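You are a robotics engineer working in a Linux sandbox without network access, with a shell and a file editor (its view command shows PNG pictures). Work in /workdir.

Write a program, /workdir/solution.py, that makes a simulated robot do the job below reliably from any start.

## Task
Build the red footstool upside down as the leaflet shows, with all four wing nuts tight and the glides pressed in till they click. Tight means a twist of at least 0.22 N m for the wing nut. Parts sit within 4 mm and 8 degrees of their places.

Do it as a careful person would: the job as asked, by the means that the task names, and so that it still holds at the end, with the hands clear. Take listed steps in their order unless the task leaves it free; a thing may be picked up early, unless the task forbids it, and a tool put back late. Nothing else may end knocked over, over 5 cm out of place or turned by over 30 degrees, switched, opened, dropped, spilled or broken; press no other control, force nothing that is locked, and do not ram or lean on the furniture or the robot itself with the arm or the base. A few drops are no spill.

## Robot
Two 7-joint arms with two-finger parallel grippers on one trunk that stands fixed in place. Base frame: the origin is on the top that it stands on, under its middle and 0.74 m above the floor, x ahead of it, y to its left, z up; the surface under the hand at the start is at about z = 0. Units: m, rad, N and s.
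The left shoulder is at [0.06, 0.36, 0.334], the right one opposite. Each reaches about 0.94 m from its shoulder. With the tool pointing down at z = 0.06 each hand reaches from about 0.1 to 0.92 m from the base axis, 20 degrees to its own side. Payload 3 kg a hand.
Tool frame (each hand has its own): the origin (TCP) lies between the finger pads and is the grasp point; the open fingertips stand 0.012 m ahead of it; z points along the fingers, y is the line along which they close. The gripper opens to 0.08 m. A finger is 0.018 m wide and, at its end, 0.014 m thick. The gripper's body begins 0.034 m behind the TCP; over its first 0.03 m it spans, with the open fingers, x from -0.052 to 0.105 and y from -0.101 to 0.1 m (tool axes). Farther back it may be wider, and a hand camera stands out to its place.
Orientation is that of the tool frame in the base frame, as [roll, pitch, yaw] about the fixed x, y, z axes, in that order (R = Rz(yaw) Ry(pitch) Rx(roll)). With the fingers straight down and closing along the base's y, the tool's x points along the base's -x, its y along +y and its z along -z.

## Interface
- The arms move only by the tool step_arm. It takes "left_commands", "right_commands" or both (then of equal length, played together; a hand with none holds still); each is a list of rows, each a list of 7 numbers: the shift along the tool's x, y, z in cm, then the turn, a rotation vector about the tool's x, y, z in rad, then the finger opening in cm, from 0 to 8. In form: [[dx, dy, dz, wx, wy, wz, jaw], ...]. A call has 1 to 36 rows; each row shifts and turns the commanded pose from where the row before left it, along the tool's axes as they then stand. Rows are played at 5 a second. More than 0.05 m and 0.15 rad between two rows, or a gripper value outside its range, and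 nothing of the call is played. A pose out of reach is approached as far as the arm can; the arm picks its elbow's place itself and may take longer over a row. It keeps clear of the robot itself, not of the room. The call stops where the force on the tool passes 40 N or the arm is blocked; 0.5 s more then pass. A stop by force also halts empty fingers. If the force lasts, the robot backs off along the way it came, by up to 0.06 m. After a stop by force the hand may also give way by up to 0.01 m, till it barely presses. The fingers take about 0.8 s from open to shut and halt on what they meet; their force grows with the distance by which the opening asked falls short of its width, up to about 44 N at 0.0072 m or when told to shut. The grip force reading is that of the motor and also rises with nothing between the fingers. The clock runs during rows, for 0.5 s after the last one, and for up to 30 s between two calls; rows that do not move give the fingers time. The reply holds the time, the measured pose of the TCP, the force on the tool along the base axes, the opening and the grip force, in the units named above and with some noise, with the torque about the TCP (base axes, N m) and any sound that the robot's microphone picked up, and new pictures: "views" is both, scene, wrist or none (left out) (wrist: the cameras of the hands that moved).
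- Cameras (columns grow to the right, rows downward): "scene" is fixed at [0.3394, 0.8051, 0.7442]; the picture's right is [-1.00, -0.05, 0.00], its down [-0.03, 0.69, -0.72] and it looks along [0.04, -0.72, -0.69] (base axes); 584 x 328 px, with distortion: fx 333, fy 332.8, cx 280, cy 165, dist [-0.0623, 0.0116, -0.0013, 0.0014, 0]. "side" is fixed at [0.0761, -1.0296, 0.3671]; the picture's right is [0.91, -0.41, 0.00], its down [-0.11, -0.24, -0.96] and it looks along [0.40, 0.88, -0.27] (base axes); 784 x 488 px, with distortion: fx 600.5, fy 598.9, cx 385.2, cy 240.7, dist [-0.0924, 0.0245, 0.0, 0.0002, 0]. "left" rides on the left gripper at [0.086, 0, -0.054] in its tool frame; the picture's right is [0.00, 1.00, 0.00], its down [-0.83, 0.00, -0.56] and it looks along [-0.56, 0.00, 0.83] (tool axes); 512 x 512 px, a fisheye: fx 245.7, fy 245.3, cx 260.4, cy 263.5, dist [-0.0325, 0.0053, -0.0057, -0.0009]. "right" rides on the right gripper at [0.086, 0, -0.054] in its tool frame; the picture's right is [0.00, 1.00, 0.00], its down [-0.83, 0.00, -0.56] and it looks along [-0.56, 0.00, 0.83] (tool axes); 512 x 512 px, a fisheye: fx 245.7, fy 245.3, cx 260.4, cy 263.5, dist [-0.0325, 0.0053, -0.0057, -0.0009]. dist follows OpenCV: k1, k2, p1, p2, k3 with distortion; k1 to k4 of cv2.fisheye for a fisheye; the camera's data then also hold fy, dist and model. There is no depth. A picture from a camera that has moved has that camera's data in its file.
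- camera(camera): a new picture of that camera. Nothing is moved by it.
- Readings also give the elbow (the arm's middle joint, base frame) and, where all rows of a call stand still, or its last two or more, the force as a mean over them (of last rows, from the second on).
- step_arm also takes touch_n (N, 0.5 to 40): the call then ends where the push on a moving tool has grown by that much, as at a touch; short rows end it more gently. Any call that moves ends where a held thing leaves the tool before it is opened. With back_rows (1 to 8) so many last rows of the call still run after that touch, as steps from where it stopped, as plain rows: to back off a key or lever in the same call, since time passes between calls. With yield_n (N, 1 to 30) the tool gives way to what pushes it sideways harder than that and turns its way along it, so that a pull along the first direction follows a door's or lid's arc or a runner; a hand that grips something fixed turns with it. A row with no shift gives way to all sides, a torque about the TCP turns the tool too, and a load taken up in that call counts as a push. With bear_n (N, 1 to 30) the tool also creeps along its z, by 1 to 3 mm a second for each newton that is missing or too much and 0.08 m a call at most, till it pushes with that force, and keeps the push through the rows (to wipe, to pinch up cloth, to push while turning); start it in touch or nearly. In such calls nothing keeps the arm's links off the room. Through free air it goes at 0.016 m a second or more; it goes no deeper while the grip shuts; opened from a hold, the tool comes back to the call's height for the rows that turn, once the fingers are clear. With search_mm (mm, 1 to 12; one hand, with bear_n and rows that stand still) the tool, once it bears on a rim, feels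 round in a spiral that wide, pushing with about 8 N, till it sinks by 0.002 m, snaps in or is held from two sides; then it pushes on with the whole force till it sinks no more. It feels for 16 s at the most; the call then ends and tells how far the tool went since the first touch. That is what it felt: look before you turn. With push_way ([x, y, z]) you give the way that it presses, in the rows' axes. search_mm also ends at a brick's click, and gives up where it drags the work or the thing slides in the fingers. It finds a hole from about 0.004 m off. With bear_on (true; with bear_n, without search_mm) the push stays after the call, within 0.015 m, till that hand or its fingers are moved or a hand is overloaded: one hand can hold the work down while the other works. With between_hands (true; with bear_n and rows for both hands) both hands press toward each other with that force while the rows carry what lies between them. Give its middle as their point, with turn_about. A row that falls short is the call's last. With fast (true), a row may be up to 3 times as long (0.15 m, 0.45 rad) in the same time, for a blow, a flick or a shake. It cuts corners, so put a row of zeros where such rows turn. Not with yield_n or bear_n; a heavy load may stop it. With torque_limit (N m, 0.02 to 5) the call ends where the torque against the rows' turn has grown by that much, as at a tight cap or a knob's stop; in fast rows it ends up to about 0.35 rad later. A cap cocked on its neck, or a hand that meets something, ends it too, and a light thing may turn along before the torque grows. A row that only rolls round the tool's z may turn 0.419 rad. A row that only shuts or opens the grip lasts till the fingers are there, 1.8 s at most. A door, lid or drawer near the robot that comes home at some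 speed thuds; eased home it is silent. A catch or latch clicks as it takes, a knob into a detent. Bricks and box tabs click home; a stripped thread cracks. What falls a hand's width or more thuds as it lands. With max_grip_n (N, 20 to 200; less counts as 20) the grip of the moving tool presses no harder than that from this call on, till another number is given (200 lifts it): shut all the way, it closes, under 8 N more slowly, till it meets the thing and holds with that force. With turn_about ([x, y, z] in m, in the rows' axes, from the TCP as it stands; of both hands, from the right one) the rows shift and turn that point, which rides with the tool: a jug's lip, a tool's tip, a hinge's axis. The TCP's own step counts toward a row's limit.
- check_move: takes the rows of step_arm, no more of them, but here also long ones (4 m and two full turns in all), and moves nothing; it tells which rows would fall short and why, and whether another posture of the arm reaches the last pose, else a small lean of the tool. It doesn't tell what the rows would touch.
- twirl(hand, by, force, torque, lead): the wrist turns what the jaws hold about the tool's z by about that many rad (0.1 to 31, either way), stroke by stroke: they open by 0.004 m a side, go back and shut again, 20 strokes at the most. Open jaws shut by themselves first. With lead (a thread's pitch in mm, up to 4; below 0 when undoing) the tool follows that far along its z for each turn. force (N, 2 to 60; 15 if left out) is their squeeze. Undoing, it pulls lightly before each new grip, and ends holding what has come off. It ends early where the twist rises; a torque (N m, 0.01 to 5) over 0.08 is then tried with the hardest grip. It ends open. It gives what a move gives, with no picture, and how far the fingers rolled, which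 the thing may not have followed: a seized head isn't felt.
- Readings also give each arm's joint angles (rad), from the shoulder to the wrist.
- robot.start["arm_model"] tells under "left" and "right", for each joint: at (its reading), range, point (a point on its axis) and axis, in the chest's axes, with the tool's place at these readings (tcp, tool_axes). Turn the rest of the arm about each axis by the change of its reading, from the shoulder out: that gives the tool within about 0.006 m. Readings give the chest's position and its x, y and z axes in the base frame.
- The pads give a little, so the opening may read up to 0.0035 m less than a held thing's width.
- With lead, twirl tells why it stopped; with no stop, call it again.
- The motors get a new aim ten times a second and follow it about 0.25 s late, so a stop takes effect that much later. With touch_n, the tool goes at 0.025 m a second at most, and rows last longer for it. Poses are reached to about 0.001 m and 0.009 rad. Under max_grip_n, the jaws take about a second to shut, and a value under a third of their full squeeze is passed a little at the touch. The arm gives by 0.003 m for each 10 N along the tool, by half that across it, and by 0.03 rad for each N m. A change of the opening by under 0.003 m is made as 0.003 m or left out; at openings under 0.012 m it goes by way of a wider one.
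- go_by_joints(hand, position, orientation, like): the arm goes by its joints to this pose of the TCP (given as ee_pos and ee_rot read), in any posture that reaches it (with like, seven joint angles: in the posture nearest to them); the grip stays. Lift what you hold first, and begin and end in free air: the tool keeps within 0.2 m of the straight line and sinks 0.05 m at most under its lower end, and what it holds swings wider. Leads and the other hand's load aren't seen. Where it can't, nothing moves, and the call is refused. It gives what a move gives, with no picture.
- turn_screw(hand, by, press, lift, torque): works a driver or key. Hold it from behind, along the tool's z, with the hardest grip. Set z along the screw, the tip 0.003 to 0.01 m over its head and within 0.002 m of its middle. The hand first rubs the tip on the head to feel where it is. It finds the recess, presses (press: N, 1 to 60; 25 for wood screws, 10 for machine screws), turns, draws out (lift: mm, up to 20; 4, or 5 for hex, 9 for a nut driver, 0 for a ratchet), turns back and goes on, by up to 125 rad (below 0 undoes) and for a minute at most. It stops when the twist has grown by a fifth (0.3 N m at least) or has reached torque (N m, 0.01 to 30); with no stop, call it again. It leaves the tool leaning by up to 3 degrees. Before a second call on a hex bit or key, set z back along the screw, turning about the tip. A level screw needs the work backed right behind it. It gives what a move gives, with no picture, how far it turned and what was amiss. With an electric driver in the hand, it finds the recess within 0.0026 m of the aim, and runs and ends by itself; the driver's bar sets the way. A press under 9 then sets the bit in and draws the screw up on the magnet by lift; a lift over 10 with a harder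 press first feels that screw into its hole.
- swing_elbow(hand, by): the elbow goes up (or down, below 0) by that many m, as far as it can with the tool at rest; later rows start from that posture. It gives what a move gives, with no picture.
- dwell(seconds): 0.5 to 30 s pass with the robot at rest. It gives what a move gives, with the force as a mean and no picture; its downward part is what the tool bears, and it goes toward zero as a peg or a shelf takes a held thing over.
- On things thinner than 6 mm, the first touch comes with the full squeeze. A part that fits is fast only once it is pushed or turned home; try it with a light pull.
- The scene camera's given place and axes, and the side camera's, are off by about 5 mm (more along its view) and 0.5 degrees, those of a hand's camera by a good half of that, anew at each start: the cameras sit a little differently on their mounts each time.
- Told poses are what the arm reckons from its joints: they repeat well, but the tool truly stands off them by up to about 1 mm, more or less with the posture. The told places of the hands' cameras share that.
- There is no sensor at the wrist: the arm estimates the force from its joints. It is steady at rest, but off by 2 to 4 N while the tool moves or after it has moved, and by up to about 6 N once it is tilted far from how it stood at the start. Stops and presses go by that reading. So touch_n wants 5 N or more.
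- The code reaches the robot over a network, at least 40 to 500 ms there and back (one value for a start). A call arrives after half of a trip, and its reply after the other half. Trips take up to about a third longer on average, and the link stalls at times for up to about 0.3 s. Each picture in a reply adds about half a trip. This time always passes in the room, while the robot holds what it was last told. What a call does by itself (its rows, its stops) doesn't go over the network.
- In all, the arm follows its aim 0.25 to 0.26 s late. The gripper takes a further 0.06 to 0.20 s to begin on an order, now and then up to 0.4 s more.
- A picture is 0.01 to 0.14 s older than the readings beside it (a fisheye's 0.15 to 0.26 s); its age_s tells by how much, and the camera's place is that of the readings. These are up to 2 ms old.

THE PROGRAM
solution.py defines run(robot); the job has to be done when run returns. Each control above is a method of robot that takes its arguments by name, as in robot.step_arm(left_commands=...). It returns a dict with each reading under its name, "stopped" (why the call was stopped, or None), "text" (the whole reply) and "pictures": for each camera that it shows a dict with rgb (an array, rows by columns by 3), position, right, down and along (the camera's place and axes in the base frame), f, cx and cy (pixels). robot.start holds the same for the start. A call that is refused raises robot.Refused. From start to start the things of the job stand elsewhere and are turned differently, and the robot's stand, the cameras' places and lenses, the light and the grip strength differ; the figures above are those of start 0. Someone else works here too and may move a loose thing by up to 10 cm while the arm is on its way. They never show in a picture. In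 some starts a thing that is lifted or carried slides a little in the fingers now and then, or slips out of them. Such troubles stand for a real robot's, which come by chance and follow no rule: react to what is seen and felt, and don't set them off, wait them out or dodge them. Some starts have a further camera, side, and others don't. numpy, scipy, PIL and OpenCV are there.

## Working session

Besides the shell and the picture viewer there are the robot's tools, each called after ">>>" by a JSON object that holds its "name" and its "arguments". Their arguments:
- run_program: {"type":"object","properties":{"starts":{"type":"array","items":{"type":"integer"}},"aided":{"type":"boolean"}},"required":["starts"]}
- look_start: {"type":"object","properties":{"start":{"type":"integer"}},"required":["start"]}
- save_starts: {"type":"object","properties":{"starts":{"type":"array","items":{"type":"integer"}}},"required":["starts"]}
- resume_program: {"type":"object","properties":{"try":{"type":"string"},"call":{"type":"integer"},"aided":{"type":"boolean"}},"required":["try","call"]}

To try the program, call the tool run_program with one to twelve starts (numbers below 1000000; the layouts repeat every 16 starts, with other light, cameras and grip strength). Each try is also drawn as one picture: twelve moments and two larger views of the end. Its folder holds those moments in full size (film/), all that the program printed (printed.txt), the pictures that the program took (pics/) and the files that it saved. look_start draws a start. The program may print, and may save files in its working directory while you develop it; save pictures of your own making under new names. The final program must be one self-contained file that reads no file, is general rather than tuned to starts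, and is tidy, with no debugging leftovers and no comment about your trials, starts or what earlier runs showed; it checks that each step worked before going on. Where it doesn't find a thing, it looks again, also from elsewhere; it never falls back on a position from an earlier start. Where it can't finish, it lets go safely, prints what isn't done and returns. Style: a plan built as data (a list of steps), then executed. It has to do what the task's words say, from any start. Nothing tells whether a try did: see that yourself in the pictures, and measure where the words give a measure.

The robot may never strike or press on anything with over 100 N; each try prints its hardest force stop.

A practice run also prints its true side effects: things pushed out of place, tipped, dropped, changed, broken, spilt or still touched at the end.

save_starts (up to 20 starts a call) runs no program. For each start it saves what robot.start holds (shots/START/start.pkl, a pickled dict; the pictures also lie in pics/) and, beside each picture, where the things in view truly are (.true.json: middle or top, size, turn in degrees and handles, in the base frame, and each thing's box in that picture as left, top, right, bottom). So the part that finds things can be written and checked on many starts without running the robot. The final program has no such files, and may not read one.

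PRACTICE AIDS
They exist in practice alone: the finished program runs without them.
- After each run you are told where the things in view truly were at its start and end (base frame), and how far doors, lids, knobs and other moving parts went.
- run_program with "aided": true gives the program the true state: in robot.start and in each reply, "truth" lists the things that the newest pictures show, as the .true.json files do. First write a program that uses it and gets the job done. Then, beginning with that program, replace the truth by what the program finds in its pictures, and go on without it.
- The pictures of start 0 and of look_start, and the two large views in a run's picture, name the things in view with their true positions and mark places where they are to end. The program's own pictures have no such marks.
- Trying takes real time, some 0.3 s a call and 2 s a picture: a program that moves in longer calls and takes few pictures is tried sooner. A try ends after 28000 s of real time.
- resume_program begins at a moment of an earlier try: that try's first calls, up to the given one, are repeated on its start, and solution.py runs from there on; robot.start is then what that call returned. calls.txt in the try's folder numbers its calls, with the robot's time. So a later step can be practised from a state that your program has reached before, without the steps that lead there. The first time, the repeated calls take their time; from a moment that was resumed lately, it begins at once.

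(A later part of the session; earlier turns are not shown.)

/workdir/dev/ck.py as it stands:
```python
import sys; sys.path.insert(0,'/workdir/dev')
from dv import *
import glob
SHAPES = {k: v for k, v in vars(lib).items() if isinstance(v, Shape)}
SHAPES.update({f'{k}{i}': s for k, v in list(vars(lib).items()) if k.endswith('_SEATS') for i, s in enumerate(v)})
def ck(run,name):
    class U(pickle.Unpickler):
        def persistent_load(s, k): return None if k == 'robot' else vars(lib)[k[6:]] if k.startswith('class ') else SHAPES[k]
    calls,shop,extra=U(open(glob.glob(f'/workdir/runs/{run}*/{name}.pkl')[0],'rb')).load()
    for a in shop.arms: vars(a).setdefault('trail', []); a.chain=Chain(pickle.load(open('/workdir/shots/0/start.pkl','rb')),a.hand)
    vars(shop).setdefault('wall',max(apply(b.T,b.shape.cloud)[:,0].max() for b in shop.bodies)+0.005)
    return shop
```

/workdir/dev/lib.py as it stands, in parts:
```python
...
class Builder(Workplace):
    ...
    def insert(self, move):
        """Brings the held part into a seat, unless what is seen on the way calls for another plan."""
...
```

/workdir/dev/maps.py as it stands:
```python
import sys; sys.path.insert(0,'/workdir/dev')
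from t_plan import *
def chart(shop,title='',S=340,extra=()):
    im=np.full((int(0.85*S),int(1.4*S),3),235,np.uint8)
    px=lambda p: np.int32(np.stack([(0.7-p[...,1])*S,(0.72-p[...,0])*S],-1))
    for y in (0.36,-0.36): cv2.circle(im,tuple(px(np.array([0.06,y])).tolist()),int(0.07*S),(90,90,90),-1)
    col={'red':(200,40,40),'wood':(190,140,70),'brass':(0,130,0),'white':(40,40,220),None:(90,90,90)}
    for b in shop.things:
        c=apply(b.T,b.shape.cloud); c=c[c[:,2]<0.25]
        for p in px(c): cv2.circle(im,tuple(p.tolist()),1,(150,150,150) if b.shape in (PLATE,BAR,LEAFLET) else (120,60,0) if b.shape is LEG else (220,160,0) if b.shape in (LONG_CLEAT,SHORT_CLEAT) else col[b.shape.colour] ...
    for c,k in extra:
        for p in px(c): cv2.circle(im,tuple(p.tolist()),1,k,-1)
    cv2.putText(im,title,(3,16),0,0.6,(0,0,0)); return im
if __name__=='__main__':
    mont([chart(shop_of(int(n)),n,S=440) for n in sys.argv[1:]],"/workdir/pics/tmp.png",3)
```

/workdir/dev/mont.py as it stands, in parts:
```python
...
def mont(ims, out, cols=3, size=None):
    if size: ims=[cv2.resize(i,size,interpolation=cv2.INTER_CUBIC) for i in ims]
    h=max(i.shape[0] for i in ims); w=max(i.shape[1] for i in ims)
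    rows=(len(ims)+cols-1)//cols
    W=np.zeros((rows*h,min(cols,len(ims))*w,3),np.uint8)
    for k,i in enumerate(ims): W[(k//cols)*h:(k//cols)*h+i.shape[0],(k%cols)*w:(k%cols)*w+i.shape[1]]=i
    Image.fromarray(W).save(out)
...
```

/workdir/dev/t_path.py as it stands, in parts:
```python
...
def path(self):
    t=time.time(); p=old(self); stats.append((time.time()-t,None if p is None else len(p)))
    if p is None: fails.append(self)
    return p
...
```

View /workdir/pics/tmp.png

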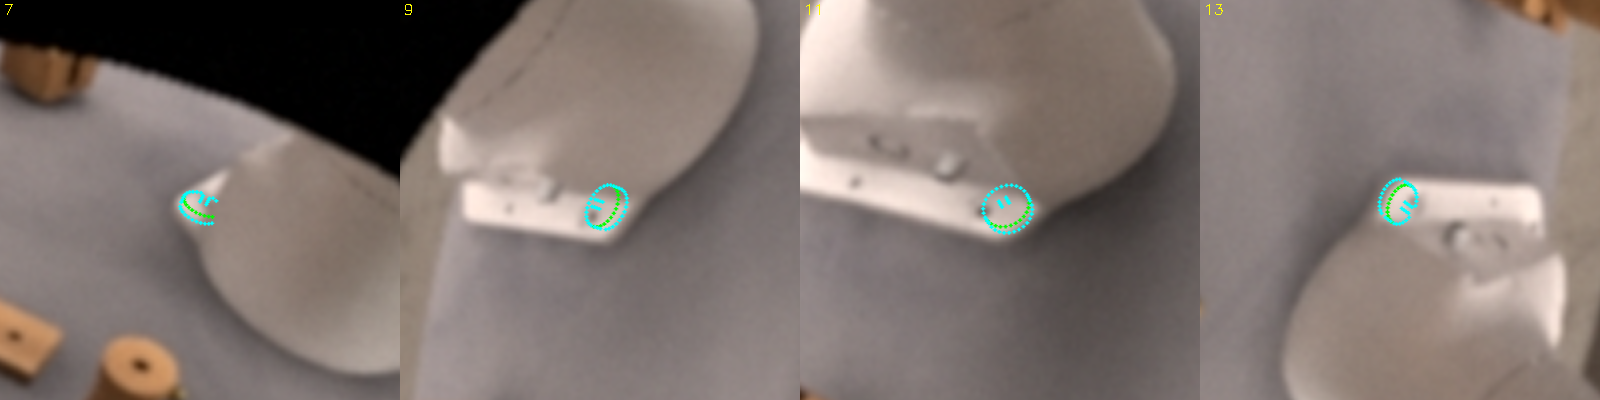

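```bash
cd /workdir; grep -nE "^(!!|-- (loosen|rake|aside|review)|== saved)" runs/043_start140/log.txt | cut -c1-150 | sed -n '101,150p' | grep -vE "cannot be set|None"; grep -n "glide score" runs/043_start140/log.txt | sed -n 5,22p | cut -c1-90; cd dev; cat > /tmp/t.py <<'E'
import sys; sys.path.insert(0,"/workdir/dev")
from ck import *
from maps import chart
a,b=ck('043_start140','s0_1'),ck('043_start140','s1_1')
mont([chart(a,'s0_1',S=560),chart(b,'s1_1',S=560)],'/workdir/pics/tmp.png',2)
E
OMP_NUM_THREADS=1 python3 /tmp/t.py
```

```text
702:!! TROUBLE the glide cannot be raked out < make_room <lambda> _loosen loosen rake
703:-- aside leg: l3.1 x-0 z44 p-95 w44 from [496. 241.  27.] SPOT tilt95 to [160. -91.  27.] (0.8s)
729:-- loosen glide [389.93 269.9   11.8 ]
733:-- rake short cleat: l15.4 x-32 z16 p-30 w24 d4 from [561. 539.   0.] SPOT tilt90 to [360. 280.  83.] (1.0s) [143.8  -18.63   0.  ] result [538.84
758:-- aside short cleat: l1.0 x-31 z16 p-31 w24 held SPOT tilt0 to [560. 540.   0.] (0.5s)
771:-- review [528.77 251.91  11.8 ]
785:-- loosen glide [400.03 246.7   11.8 ]
788:-- rake long rail: r25.5 x0 z30 p-20 w16 d4 from [ 560. -241.    0.] SPOT tilt90 to [411. 238.  94.] (8.7s) [-24.85  19.05   0.  ] result [390.99 
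790:-- rake short cleat: l11.8 x-65 z16 p50 w24 d4 from [561. 541.   0.] SPOT tilt90 to [371. 251.  83.] (3.4s) [104.33 -13.7    0.  ] result [509.98 
815:-- aside short cleat: l1.9 x-65 z15 p50 w24 d3 held SPOT tilt0 to [560. 540.   0.] (0.5s)
828:-- review [499.18 233.69  11.8 ]
842:-- loosen glide [500.25 233.42  11.8 ]
843:-- aside glide: l1.4 x-4 z21 p-90 w24 from [511. 234.  12.] SPOT tilt90 to [451. 535.  12.] (0.8s)
848:== saved s1_1 at call 513, cpu 399 t1308 mem 966
915:== saved s2_1 at call 558, cpu 411 t1404 mem 966
954:== saved s2_2 at call 583, cpu 417 t1456 mem 966
990:== saved s2_3 at call 606, cpu 420 t1501 mem 966
1043:== saved s2_4 at call 641, cpu 423 t1562 mem 966
1077:== saved s3_1 at call 666, cpu 426 t1605 mem 966
1120:== saved s4_1 at call 694, cpu 432 t1670 mem 966
1166:== saved s4_2 at call 725, cpu 437 t1743 mem 966
1205:== saved s5_1 at call 752, cpu 446 t1806 mem 966
1245:== saved s5_2 at call 780, cpu 454 t1874 mem 966
1288:== saved s6_1 at call 808, cpu 458 t1931 mem 966
1331:== saved s7_1 at call 837, cpu 463 t1992 mem 966
1406:== saved s8_1 at call 889, cpu 474 t2083 mem 966
1460:== saved s8_2 at call 926, cpu 484 t2150 mem 966
1494:== saved s8_3 at call 949, cpu 490 t2195 mem 966
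1533:== saved s8_4 at call 977, cpu 498 t2247 mem 966
1678:== saved s9_1 at call 1076, cpu 527 t2454 mem 966
1747:== saved s9_2 at call 1127, cpu 538 t2575 mem 966
1829:== saved s9_3 at call 1182, cpu 547 t2691 mem 966
1864:!! TROUBLE the stool is not where it was < <lambda> _stroke stroke close_in see_base
1865:-- review [261.5  72.  278. ]
1873:!! TROUBLE the top is not to be seen < recover <lambda> _review review find_top
1874:-- review [245.7  44.4 239.8]
1885:!! TROUBLE the top is not to be seen < recover <lambda> _review review find_top
1886:-- review [218.8  60.  239.7]
2173:== saved s9_4 at call 1419, cpu 635 t3162 mem 966
2214:== saved s10_1 at call 1447, cpu 642 t3216 mem 966
2249:== saved s10_2 at call 1469, cpu 646 t3252 mem 966
2312:== saved s10_3 at call 1509, cpu 658 t3325 mem 966
2352:== saved s10_4 at call 1536, cpu 665 t3383 mem 966
2365:== saved s11_1 at call 1545, cpu 666 t3407 mem 966
294:  refit glide score 0.62 at [251.09 583.35   0.  ] yaw 129.1 tilt 0.0 moved [-0.66  0.
387:  refit glide score 0.40 at [183.28 239.2    0.01] yaw 71.0 tilt 0.0 moved [-3.98 -4.5
388:  refit glide score 0.69 at [ 64.97 153.32   0.01] yaw -85.2 tilt 0.0 moved [ 0.71 -0.
396:  refit glide score 0.66 at [187.3  227.43  11.8 ] yaw 100.0 tilt 90.0 moved [-1.55 -0
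457:  refit glide score 0.52 at [279.95 270.6   11.8 ] yaw -86.9 tilt 90.0 moved [-0.   -1
518:  refit glide score 0.67 at [492.65 316.93   0.02] yaw -19.1 tilt 0.0 moved [-0.21 -1.
519:  refit glide score 0.22 at [300.02 281.42  11.8 ] yaw 90.6 tilt 90.0 moved [0.   2.63
522:  found glide score 0.51 at [309.6 271.7  11.8] yaw 90.0 tilt 90.0 moved [0. 0. 0.] [0
579:  refit glide score 0.78 at [493.11 317.94   0.02] yaw -19.1 tilt 0.0 moved [0.1 1.1 0
580:  refit glide score 0.41 at [332.68 275.14  11.8 ] yaw 94.7 tilt 90.0 moved [0.   2.02
637:  refit glide score 0.73 at [492.95 318.1    0.02] yaw -19.1 tilt 0.0 moved [-0.2  0.1
638:  refit glide score 0.00 at [472.39 284.2   11.8 ] yaw 94.7 tilt 90.0 moved [0. 0. 0.]
640:  found glide score 0.64 at [356.86 257.44  11.8 ] yaw -147.2 tilt 90.0 moved [0. 0. 0
694:  refit glide score 0.67 at [493.72 318.07   0.02] yaw -19.1 tilt 0.0 moved [0.73 0.23
695:  refit glide score 0.56 at [400.   274.09  11.8 ] yaw -142.9 tilt 90.0 moved [-0.    
780:  refit glide score 0.71 at [493.01 318.05   0.02] yaw -19.1 tilt 0.0 moved [-0.66 -0.
781:  refit glide score 0.00 at [538.84 256.1   11.8 ] yaw -142.9 tilt 90.0 moved [0. 0. 0
783:  found glide score 0.62 at [410.83 248.13  11.8 ] yaw -171.3 tilt 90.0 moved [0. 0. 0
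```

View /workdir/pics/tmp.png

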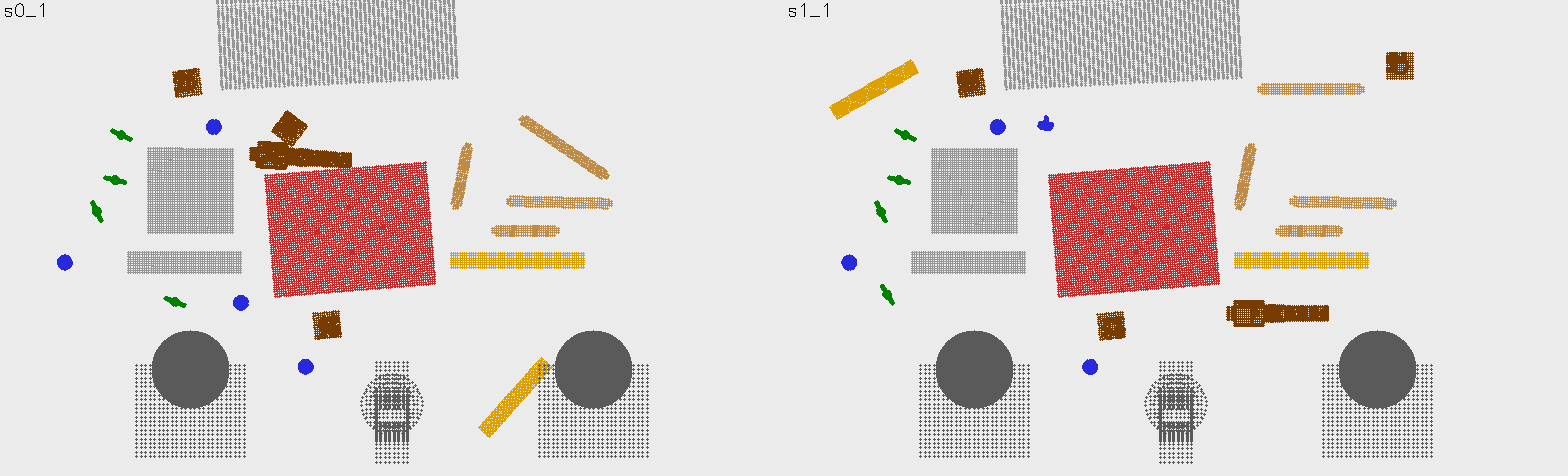

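```bash
cd /workdir; sed -n 1830,1900p runs/043_start140/log.txt | sed -E 's/ M \[[^]]*\]//; s/step_ar (left_|right)=//; s/ g[0-9.]+ *//; s/ +/ /g' | cut -c1-150
```

```text
#1183 t2695.3 r 1 p [341.4 82.2 277.8] F [ 0. 0. -0.4] w0.0
#1184 t2697.5 r go_by_j p [252.3 51.4 275.8] F [ 0.5 -0.3 -1.4] w0.0
-- prepare r0.0 y80 p7 n12 z151 (0.8s)
#1185 t2698.5 r 2 views=wrist p [252.4 51.4 275.7] F [ 0.9 -0.4 -1.2] w0.0
 top True at [301.67 77.36 0. ] moved [ 0.23 -0.24 0.05] -0.1
#1186 t2700.0 r 1 p [252.3 51.4 275.7] F [ 0.8 -0.4 -1.2] w0.0
#1187 t2704.1 r 17 touch=10.083838842436268 p [252.5 51.9 191.9] F [ 0.6 -0.3 -1.3] w0.0
#1188 t2704.9 r 1 touch=10.083838842436268 p [252.5 51.9 190.4] F [ 0.1 0.2 -1.8] w0.0
#1189 t2705.9 r 2 views=wrist p [252.6 51.9 190.6] F [ 0.2 0.1 -1.9] w0.0
 top True at [301.6 77.21 -0.03] moved [-0.08 -0.18 -0.03] 0.0
 nut wing nut score 0.62 at [262.06 72.24 135.41] yaw -48.4 tilt 0.0 moved [-0.34 0.25 1.44] [-0.03 -0.01 -1.44]
#1190 t2709.7 r 10 touch=10.093272982561427 p [279.3 88.8 180.2] F [ 1.8 -0.2 -1.3] w0.0
#1191 t2711.5 r 6 touch=10.093272982561427 p [279.3 88.7 150.5] F [0.8 0.1 0. ] w0.0
#1192 t2724.9 r 36 touch=10 p [282.3 60.6 150.6] F [ 1.6 3.4 -1.1] w0.0
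#1193 t2729.0 r 12 touch=10 p [247.3 84.8 150. ] F [-1.9 0. -0.6] w0.0stopped in row 9 (right hand): TOUCH 
#1194 t2730.1 r 2 p [237.9 79.6 151. ] F [-1.7 1. -1.3] w0.0
#1195 t2732.6 r 5 touch=10 p [278. 88.5 150.5] F [-1.1 1.8 -2.1] w0.0
#1196 t2746.0 r 36 touch=10 p [281.5 60.2 150.3] F [ 1.8 2.3 -3. ] w0.0
#1197 t2751.1 r 12 touch=10 p [277.6 88.5 150.8] F [-0.5 2. -0.7] w0.0
#1198 t2754.6 r 36 touch=10 p [255.2 50.2 150.7] F [-1.9 0.6 -1.3] w0.0stopped in row 8 (right hand): TOUCH 
#1199 t2756.3 r 5 p [282.5 58.8 150.3] F [ 0.7 -1.3 -0.5] w0.0
#1200 t2758.8 r 6 touch=10 p [251.2 49.2 150.1] F [ 0.5 -0.2 -0.6] w0.0stopped in row 5 (right hand): TOUCH 
#1201 t2760.6 r 6 p [281.8 61.2 150.3] F [0. 0.3 0.3] w0.0
#1202 t2762.4 r 6 p [281.9 60.7 205.9] F [ 0.4 0.8 -1.7] w0.0
#1203 t2763.4 r 2 views=wrist p [281.9 60.9 205.8] F [ 0.5 0.9 -1.7] w0.0
#1204 t2765.2 r 5 p [282. 60.1 275.7] F [ 0.8 -0.6 -1.9] w0.0
#1205 t2766.2 r 2 views=wrist p [282. 60.2 275.3] F [ 0.8 -0.6 -1.9] w0.0
 top False at [301.6 77.21 0. ] moved [ 0.02 -0. 0.03] -0.0
 nut wing nut score 0.11 at [261.49 72.3 131.59] yaw -14.2 tilt 0.0 moved [-0.45 -0.41 3.59] [ 0.04 -0.02 34.24]
#1206 t2769.1 r 1 p [282. 60.2 275.3] F [ 0.8 -0.6 -1.8] w41.8
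#1207 t2771.0 r go_by_j p [261.6 72. 278.1] F [-0.6 -0.1 -0.6] w41.8
-- prepare r0.0 y49 p-0 n4 z153 (0.2s)
#1208 t2772.0 r 2 views=wrist p [261.5 72. 278. ] F [-0.7 -0.1 -0.8] w41.8
 top False at [301.6 77.21 0. ] moved [0. 0. 0.] 0.0
!! TROUBLE the stool is not where it was < <lambda> _stroke stroke close_in see_base
-- review [261.5 72. 278. ]
#1209 t2774.8 r go_by_j p [289.1 56.6 240.2] F [ 1.5 -0.7 -2.4] w41.8
#1210 t2775.9 r 2 views=wrist p [288.7 56.5 239.8] F [ 1.5 -0.9 -2.9] w41.8
#1211 t2777.3 r go_by_j p [331.3 -47.8 320. ] F [ 0.1 1.8 -2. ] w41.8
#1212 t2778.3 r 2 views=wrist p [330.8 -47.9 320.1] F [ 1. 1.5 -1.9] w41.8
#1213 t2781.1 r go_by_j p [245.5 44.5 239.5] F [ 1.8 -0.7 0.4] w41.8
#1214 t2782.1 r 2 views=wrist p [245.7 44.4 239.8] F [ 1.7 -0.6 0.4] w41.8
 top False at [301.6 77.21 0. ] moved [0. 0. 0.] 0.0
!! TROUBLE the top is not to be seen < recover <lambda> _review review find_top
-- review [245.7 44.4 239.8]
#1215 t2788.1 r go_by_j p [266.6 34. 249.8] F [-0.5 1. -1.3] w41.8
#1216 t2789.5 r go_by_j p [273.1 28.8 240.5] F [-1.4 -0.8 -1.1] w41.8
#1217 t2790.5 r 2 views=wrist p [273.2 28.7 240.3] F [-1.2 -0.8 -1.2] w41.8
#1218 t2791.9 r go_by_j p [268. 28.9 271.7] F [0.1 0.7 0.5] w41.8
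#1219 t2794.4 r go_by_j p [229.9 17.3 240.1] F [ 0.5 -0.5 -0.6] w41.8
#1220 t2795.4 r 2 views=wrist p [229.8 17.3 240. ] F [ 0.5 -0.5 -0.5] w41.8
#1221 t2796.9 r go_by_j p [227.7 27.4 268.6] F [-0.2 0.4 -1.7] w41.8
#1222 t2799.7 r go_by_j p [218.8 60.1 239.5] F [ 1.3 -1. -2.7] w41.8
#1223 t2800.8 r 2 views=wrist p [218.8 60. 239.7] F [ 1.3 -0.8 -2.8] w41.8
 top False at [301.6 77.21 0. ] moved [0. 0. 0.] 0.0
!! TROUBLE the top is not to be seen < recover <lambda> _review review find_top
-- review [218.8 60. 239.7]
#1224 t2805.7 r go_by_j p [187.4 59.7 240.1] F [-1.3 1.1 -1.4] w41.8
#1225 t2806.7 r 2 views=wrist p [187.4 59.7 239.9] F [-1.3 1.1 -1.4] w41.8
#1226 t2809.3 r go_by_j p [ 99.2 -9.4 320. ] F [ 1.2 0.1 -1.4] w41.8
#1227 t2810.3 r 2 views=wrist p [ 99.2 -9.3 320.1] F [ 1.2 0. -1.5] w41.8
#1228 t2813.8 r go_by_j p [218.8 28.5 239.9] F [ 0.1 0.1 -1.6] w41.8
#1229 t2814.8 r 2 views=wrist p [218.7 28.5 240.1] F [ 0. 0.3 -1.3] w41.8
 top False at [301.6 77.21 0. ] moved [0. 0. 0.] 0.0
 top True at [279.57 68.3 0.62] moved [-0.22 0.05 0.58] -0.1
 refit glide score 0.66 at [ 65.45 153.75 0.01] yaw -85.2 tilt 0.0 moved [-0.38 0.51 0.01] [-0. 0. -0.]
 hints []
#1230 t2821.2 r 1 p [218.7 28.5 240. ] F [ 0. 0.4 -1.3] w0.0
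#1231 t2822.7 r go_by_j p [228.8 47.6 276.7] F [ 1.1 -0.3 -1.5] w0.0
-- prepare r0.0 y79 p7 n12 z152 (1.1s)
#1232 t2823.7 r 2 views=wrist p [228.7 47.7 276.6] F [ 1.2 -0.3 -1.4] w0.0
```

```bash
cd /workdir; wc -l src/*; cat src/45_find.py
```

```text
    91 src/00_head.py
   100 src/10_kin.py
   234 src/20_shapes.py
   116 src/25_parts.py
   200 src/30_room.py
   279 src/40_view.py
   296 src/45_find.py
   132 src/50_arm.py
   222 src/60_plan.py
   205 src/70_shop.py
    30 src/75_seats.py
    63 src/78_rake.py
   404 src/80_job.py
   191 src/85_nuts.py
    53 src/90_plan.py
  2616 total


# ---------------------------------------------------------------- finding things

class Hull:
    """For each cell of a region, how well it has a colour in all the views that show it."""

    def __init__(self, views, colour, known, region, pitch=0.003, strict=1.2):
        self.low, self.pitch = np.array(region[0]), pitch
        blocks = np.ceil((np.array(region[1]) - self.low) / pitch / 4).astype(int)
        masks, depths = [self.verdicts(v, colour, pitch) for v in views], [v.depths(known) for v in views]

        def poll(cells, judge, leave):
            votes = np.zeros((len(cells), 2))
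            for view, mask, depth in zip(views, masks, depths):
                alive = np.flatnonzero(votes[:, 1] < leave)
                points = self.low + cells[alive] * pitch
                pixels, far = view.project(points), norm(points - view.T[:3, 3])
                column, row = (pixels // 4).astype(int).clip(0, len(depth) - 1).T
                votes[alive] += (far < depth[row, column] + 0.008)[:, None] * judge(view, mask, pixels, far)
            return votes[:, 0] * (votes[:, 1] < leave), votes[:, 1]

        def nearby(view, mask, pixels, far):
            away = cv2.distanceTransform(np.uint8(mask[..., 1] > 0.5), cv2.DIST_L2, 3)
            near = view.read(pixels, away) * far < 3.2 * pitch * view.focus[0]
            return np.stack([near, ~near], 1)

        cells = np.indices(blocks).reshape(3, -1).T * 4
        cells = cells[poll(cells + 1.5, nearby, 1.5)[0] >= min(2, len(views))]
        cells = (cells[:, None] + np.indices((4, 4, 4)).reshape(3, -1).T).reshape(-1, 3)
        hits, misses = poll(cells, lambda view, mask, pixels, far: view.read(pixels, mask), 2.5 / strict)
        value = np.exp(-strict * misses) * ramp(hits, 0.6 if len(views) > 1 else 0, min(1.8, len(views)))
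        self.grid = np.zeros(blocks * 4 + 2, np.uint8)
        self.grid[tuple(cells.T + 1)] = value * 255
        self.points = self.low + cells[value > 0.3] * pitch
        for body in known:
            self.clear(body)

    @staticmethod
    def verdicts(view, colour, pitch):
        """How far each pixel speaks for the colour and how far against it; glare speaks for nothing."""
        like, light = likeness(colour, view.tones), view.tones[..., 0]
        if colour == 'white' and pitch < 0.005:
            like *= ramp(light * 100 / cv2.medianBlur(np.uint8((light * 100).clip(1, 255)), 61), 1.08, 1.2)
        glare = ramp(light, 1.25, 1.4) * (colour in ('wood', 'brass'))
        return np.float32(np.stack([like, (1 - like) * (1 - glare)], -1))

    def cells(self, points):
        cells = ((points - self.low) / self.pitch + 1.5).astype(np.int32)
        return tuple(cells[..., k].clip(0, self.grid.shape[k] - 1) for k in range(3))

    def clear(self, body, margin=0.003):
        near = np.flatnonzero(norm(self.points - body.middle) < body.shape.radius + margin)
        near = near[body.shape.solids.distance(apply(inv(body.T), self.points[near])) < margin]
        self.grid[self.cells(self.points[near])] = 0
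        self.points = np.delete(self.points, near, 0)

    def match(self, turns, places, points):
        return self.grid[self.cells(np.einsum('nij,mj->nmi', turns, points, optimize=True) + places[:, None])].mean(1) / 255

    def propose(self, shape, probes, rests, rng, count=40000):
        """Poses at which the shape fills the hull best, one for each place; rests None allows any turn and height."""
        inside, outside = (p - shape.middle for p in probes)
        if rests is None:
            points, turns = self.points, Rotation.random(count, rng).as_matrix()
        else:
            points, rest = self.points, np.array(rests)[rng.integers(len(rests), size=count)]
            turns = (spin(rng.uniform(0, 2 * np.pi, count)) @ rest)[:, :3, :3]
            heights = rest[:, 2, :3] @ shape.middle + rest[:, 2, 3]
            levels = np.unique((heights + turns[:, 2] @ inside[0]).round(3))
            points = points[np.abs(points[:, 2:] - levels).min(1) < 1.5 * self.pitch]
        if not len(points):
            return []
        places = points[rng.integers(len(points), size=count)] - turns @ inside[0]
        loose = np.ones(6) if rests is None else np.array([1, 1, 0, 0, 0, 1])
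        if rests is not None:
            places[:, 2] = heights
        keep = np.argsort(0.5 * self.match(turns, places, outside[:8]) - self.match(turns, places, inside[:12]))[:2500]
        turns, places = turns[keep], places[keep]
        for spread in (0.006, 0.004, 0.003, 0.002, 0.001, 0):
            worth = self.match(turns, places, inside) - 0.7 * self.match(turns, places, outside)
            order, best = np.argsort(-worth), []
            while len(order) and len(best) < 10:
                near = norm(places[order] - places[order[0]]) < 0.02
                best.append(order[near][:4 if spread else 1])
                order = order[~near]
            best = np.concatenate(best)
            steps = rng.normal(size=(len(best), 30, 6)) * loose * spread * (np.arange(30) > 0)[:, None]
            turns, places, worth = turns[best], places[best], worth[best]
            if spread:
                turns = Rotation.from_rotvec(steps[..., 3:].reshape(-1, 3) / shape.radius).as_matrix() @ np.repeat(turns, 30, 0)
                places = (places[:, None] + steps[..., :3]).reshape(-1, 3)
        return [pose(place, rotvec(turn)) @ pose(-shape.middle) for turn, place in zip(turns[worth > 0.25], places[worth > 0.25])]


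def spread_out(points, count):
    """So many of the points, the first near their middle and each next as far from the others as can be."""
    chosen, far = [], -norm(points - points.mean(0))
    for k in range(count):
        chosen.append(points[far.argmax()])
        far = np.minimum(far if k else np.inf, norm(points - chosen[-1]))
    return np.array(chosen)


def probes_of(shape):
    """Points that have the shape's colour, and points next to them that have not."""
    if shape is TOP:
        return [spread_out(np.array([e.point for e in outline(rectangle(x, y), FELT)]), 50) for x, y in ((283, 213), (255, 184))]
    if shape is LEAFLET:
        rims = [np.array([e.point for e in outline(rectangle(240 + d, 420 + d, 120), 0) if e.point[0] < 0.2]) for d in (-16, 30)]
        return [spread_out(apply(turned(Y, -60 * DEG), rim), 50) for rim in rims]
    if shape is GLIDE:
        return [np.concatenate([ring(count) * r + Z * z for count, r, z in rings]) * MM
                for rings in (((1, 0, 16), (6, 9, 19), (6, 9, 12), (5, 5, 20), (5, 6, 12)), ((12, 17, 16), (6, 9, 30), (6, 9, 2)))]
    inside, outside = shape.cloud - shape.normals * 0.0017, shape.cloud + shape.normals * 0.006
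    return spread_out(inside[shape.solids.distance(inside) < -0.001], 50), spread_out(outside[shape.solids.distance(outside) > 0.005], 80)


def resting(shape, axis, angle):
    T = turned(axis, angle * DEG)
    return raised(T, -apply(T, shape.cloud)[:, 2].min())


UPRIGHT, ROUND = np.eye(4), range(0, 360, 30)
RESTS = {shape: [UPRIGHT] + [resting(shape, X, angle) for angle in angles] for shape, angles in (
    (LONG_RAIL, (90, -90, 180)), (NOTCHED_RAIL, (90, -90, 180)), (LONG_CLEAT, (90, -90)), (SHORT_CLEAT, (90, -90)), (NUT, (85, -85)))}
RESTS[GLIDE] = [UPRIGHT] + [resting(GLIDE, Y, angle) for angle in (50, 90, 180)]
STOCK = {TOP: 1, LEAFLET: 1, PLATE: 1, LEG: 4, LONG_RAIL: 2, BAR: 1, LONG_CLEAT: 1, SHORT_CLEAT: 1, NOTCHED_RAIL: 2, NUT: 4, GLIDE: 4}
PROBES = {shape: probes_of(shape) for shape in STOCK}
ON_TABLE, ANYHOW = leeway((3, 3, 0.1), (0.05, 0.05, 3)), leeway(3, 4)


def laid(shape, rest, place, yaw):
    """The pose of a thing that rests so on the table, with its middle over a place."""
    return pose((*place[:2], 0), Z * yaw * DEG) @ pose(apply(rest, shape.middle) * (-1, -1, 0)) @ rest


def on_table(body):
    """Whether the body lies on the table in one of its usual resting poses."""
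    level = twins(body)[0][2]
    return any(np.abs((level - rest[2]) * (1, 1, 1, 10)).max() < 0.012 for rest in RESTS.get(body.shape, [UPRIGHT]))


def twins(body):
    """The poses that show the body just as it is."""
    if body.shape is GLIDE:
        level = body.T @ turned(Z, np.arctan2(-body.T[2, 1], -body.T[2, 0]))
        return [level @ turned(Z, a * DEG) for a in range(0, 360, 15)]
    if body.shape in (LONG_CLEAT, SHORT_CLEAT):
        return sorted([body.T, body.T @ at(z=CLEAT_TOP) @ turned(X, np.pi)], key=lambda T: -T[2, 2])
    return [body.T]


def overlap(a, b):
    """The share of one body's surface that lies well inside the other."""
    if norm(a.middle - b.middle) > a.shape.radius + b.shape.radius:
        return 0.0
    return max((q.shape.solids.distance(apply(inv(q.T) @ p.T, (p.shape.cloud - 0.002 * p.shape.normals)[::5])) < 0).mean()
               for p, q in ((a, b), (b, a)))


def slot_shades(leg, views, others):
    """For each side of a leg's block, how much darker its middle is than its flanks, and how well that is seen."""
    shades, weights = np.zeros((2, 4))
    points = np.array([(BLOCK / 2 + 0.7, y, z) for y in (0, -12, 12) for z in np.linspace(SLOT_FOOT + 8, BLOCK_TOP - 5, 8)]) * MM
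    for k, view in itertools.product(range(4), views):
        T = leg.T @ turned(Z, k * np.pi / 2)
        spots = apply(T, points)
        facing = unit(view.T[:3, 3] - spots[4]) @ T[:3, 0]
        if facing > 0.15:
            seen = view.shows(spots, [b for b in others if b is not leg] + [leg], -3e-4).reshape(3, -1).all(0)
            light = np.log(view.read(view.project(spots))[:, 0] + 0.05).reshape(3, -1)[:, seen]
            weight = facing * 0.3 / norm(view.T[:3, 3] - spots[4]) / 8
            shades[k] += weight * (light[1:].min(0) - light[0]).clip(-0.2, 0.5).sum()
            weights[k] += weight * seen.sum()
    return shades / np.maximum(weights, 1e-6), weights


def turn_to_slots(leg, views, others, bias=0.0):
    """Turns a leg's model so that its slots lie where the dark stripes are, with a bias to stay; tells how sure that is."""
    shades, weights = slot_shades(leg, views, others)
    evidence = (shades - 0.1).clip(-0.1, 0.1) / 0.1 * weights
    pairs = evidence + np.roll(evidence, -1) + (bias, 0, 0, 0)
    leg.T = leg.T @ turned(Z, pairs.argmax() * np.pi / 2)
    return np.diff(np.sort(pairs))[-1]


def stem_stripe(glide, views, others):
    """How clearly a stripe shows where the glide has its stem, in those views that leave it free."""
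    stripes = []
    for view in views:
        way = unit(view.T[:3, 3] - glide.T[:3, 3])
        aside = np.cross(glide.T[:3, 2], way)
        points = apply(glide.T, np.outer((2.5, 4, 5.5), Z * MM)) + np.outer((0, -1, 1), unit(aside) * 0.0045)[:, None] + way * 0.005
        if norm(aside) > 0.5 and view.shows(points.reshape(-1, 3), others + [glide]).all():
            middle, left, right = view.read(view.project(points))
            stripes.append(np.median(((middle - left) * (middle - right)).sum(1).clip(0) ** 0.5 / (middle[:, 0] + 0.25)))
    return np.mean(stripes or 0)


def by_stem(glide, views, others):
    """The glide, or one turned end for end: whichever shows its stem and rests on something."""
    def merit(body):
        points = apply(body.T, GLIDE.cloud[::3])
        borne = any(b.shape.solids.distance(apply(inv(b.T), points)).min() < 0.005 for b in others if b.shape is not GLIDE)
        return stem_stripe(body, views, others) + 0.4 * (abs(points[:, 2].min()) < 0.005 or borne and points[:, 2].min() > 0)

    twin = Body(GLIDE, glide.T @ at(z=STEM_TOP + CAP_TOP + 1) @ turned(X, np.pi), glide.score)
    return twin if merit(twin) > merit(glide) + 0.17 else glide


def tumbled(body, views, others):
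    """The body; or, where a small part on the table matches clearly better in another resting pose, that one."""
    shape = body.shape
    if shape not in (NUT, GLIDE) or body.middle[2] > 0.03:
        return body
    trials = [fit(Body(shape, laid(shape, rest, body.middle, yaw)), views, others, leeway((3, 3, 0.1), (0.05, 0.05, 10)))
              for rest in RESTS[shape] * (body.score < 0.6) for yaw in ((0,) if shape is GLIDE and abs(rest[2, 2]) > 0.99 else ROUND)]
    best = max([body] + trials, key=lambda b: b.score + 0.12 * (b is body))
    return by_stem(best, views, others) if shape is GLIDE else best


def ends_of(shape):
    return shape.middle + np.outer((-1, 1), X * shape.cloud[:, 0].max())


def slid(body, views, others, free):
    """The body; or, where a long part matches poorly there and well farther along its length, with an end in view, that one."""
    if body.shape not in LONG_PARTS or body.score > 0.65:
        return body
    trials = [fit(Body(body.shape, body.T @ at(x)), views, others, free) for x in (-100, -75, -50, -25, 25, 50, 75, 100)]
    trials = [b for b in trials if any(view.shows(apply(b.T, ends_of(b.shape)), others).any() for view in views)]
    return max([body] + trials, key=lambda b: max(b.score + 0.15, 0.5) if b is body else b.score)


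def settle(body, views, others, free):
    """Fits a newly found body, also turned over in the ways that leave its bulk the same."""
    fit(body, views, others, free)
    if body.shape is LEG:
        turn_to_slots(body, views, others)
        return fit(body, views, others, free, coarse=False)
    if body.shape in (LONG_RAIL, NOTCHED_RAIL) and free is ANYHOW:
        twin = Body(body.shape, body.T @ at(z=RAIL_TOP) @ turned(X, np.pi))
        return max(body, fit(twin, views, others, free, coarse=False), key=lambda b: b.score)
    return by_stem(body, views, others) if body.shape is GLIDE else body


def table_ends(views):
    """The y at which the grey table ends on the right and on the left."""
    ys = np.arange(-0.9, 0.9, 0.01)
    spots = np.stack(np.meshgrid(np.arange(0.05, 0.6, 0.02), ys, [0]), -1).reshape(-1, 3)
    grey, shown = np.zeros((2, len(ys)))
    for view in views:
        seen = view.shows(spots)
        grey += (seen * likeness('grey', view.read(view.project(spots)))).reshape(len(ys), -1).sum(1)
        shown += seen.reshape(len(ys), -1).sum(1)
    beyond = ndimage.median_filter(grey / (shown + 1), 5) < 0.25
    return max(ys[beyond & (ys < -0.4)], default=-0.9), min(ys[beyond & (ys > 0.4)], default=0.9)


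def discover(shapes, views, bodies, fixed, region, rng, least):
    """Looks in the views for those things of these shapes that the bodies lack and adds them; gives the doubtful rest."""
    def lacking(shape):
        return STOCK[shape] - sum(b.shape is shape for b in bodies)

    def candidates(shape, rests):
        poses = hull.propose(shape, PROBES[shape], rests, rng)
        poses = [T for T in poses if all(np.greater(gap(T, R), (0.005, 0.15)).any() for R in tried)][:lacking(shape) + 1]
        tried.extend(poses)
        return [settle(Body(shape, T), views, bodies + fixed, ANYHOW if rests is None else ON_TABLE) for T in poses]

    def admit(body, score):
        if lacking(body.shape) and all(overlap(body, b) < 0.15 for b in bodies):
            (bodies if body.score > score else doubtful).append(body)
        return body in bodies

    doubtful = []
    for colour in dict.fromkeys(shape.colour for shape in shapes):
        kinds = [shape for shape in shapes if shape.colour == colour and lacking(shape)]
        large = TOP in kinds or LEAFLET in kinds
        hull = kinds and Hull(views, colour, bodies + fixed, region, *((0.005, 0.4) if large else ()))
        for upright, shape in itertools.product((True,) if large else (True, False), kinds):
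            tried = []
            for _ in range(STOCK[shape] + 1):
                modes = [[UPRIGHT]] if upright else [[rest] for rest in RESTS.get(shape, [UPRIGHT])] + [None]
                found = [body for rests in modes * (lacking(shape) > 0) for body in candidates(shape, rests)]
                for body in sorted(found, key=lambda b: -b.score - 0.06 * on_table(b)):
                    if admit(body, least + 0.15 * (upright and not large)):
                        hull.clear(body)
    ranked, doubtful, chances = sorted(doubtful, key=lambda b: -b.score), [], []
    for body in ranked:
        rivals = [b for b in chances if b.shape is body.shape]
        if len(rivals) < 3 * lacking(body.shape) and all(overlap(body, b) < 0.15 for b in bodies + rivals):
            chances.append(body)
            admit(tumbled(body, views, bodies + fixed), least)
    return [b for b in doubtful if lacking(b.shape) and all(overlap(b, other) < 0.15 for other in bodies)]
```

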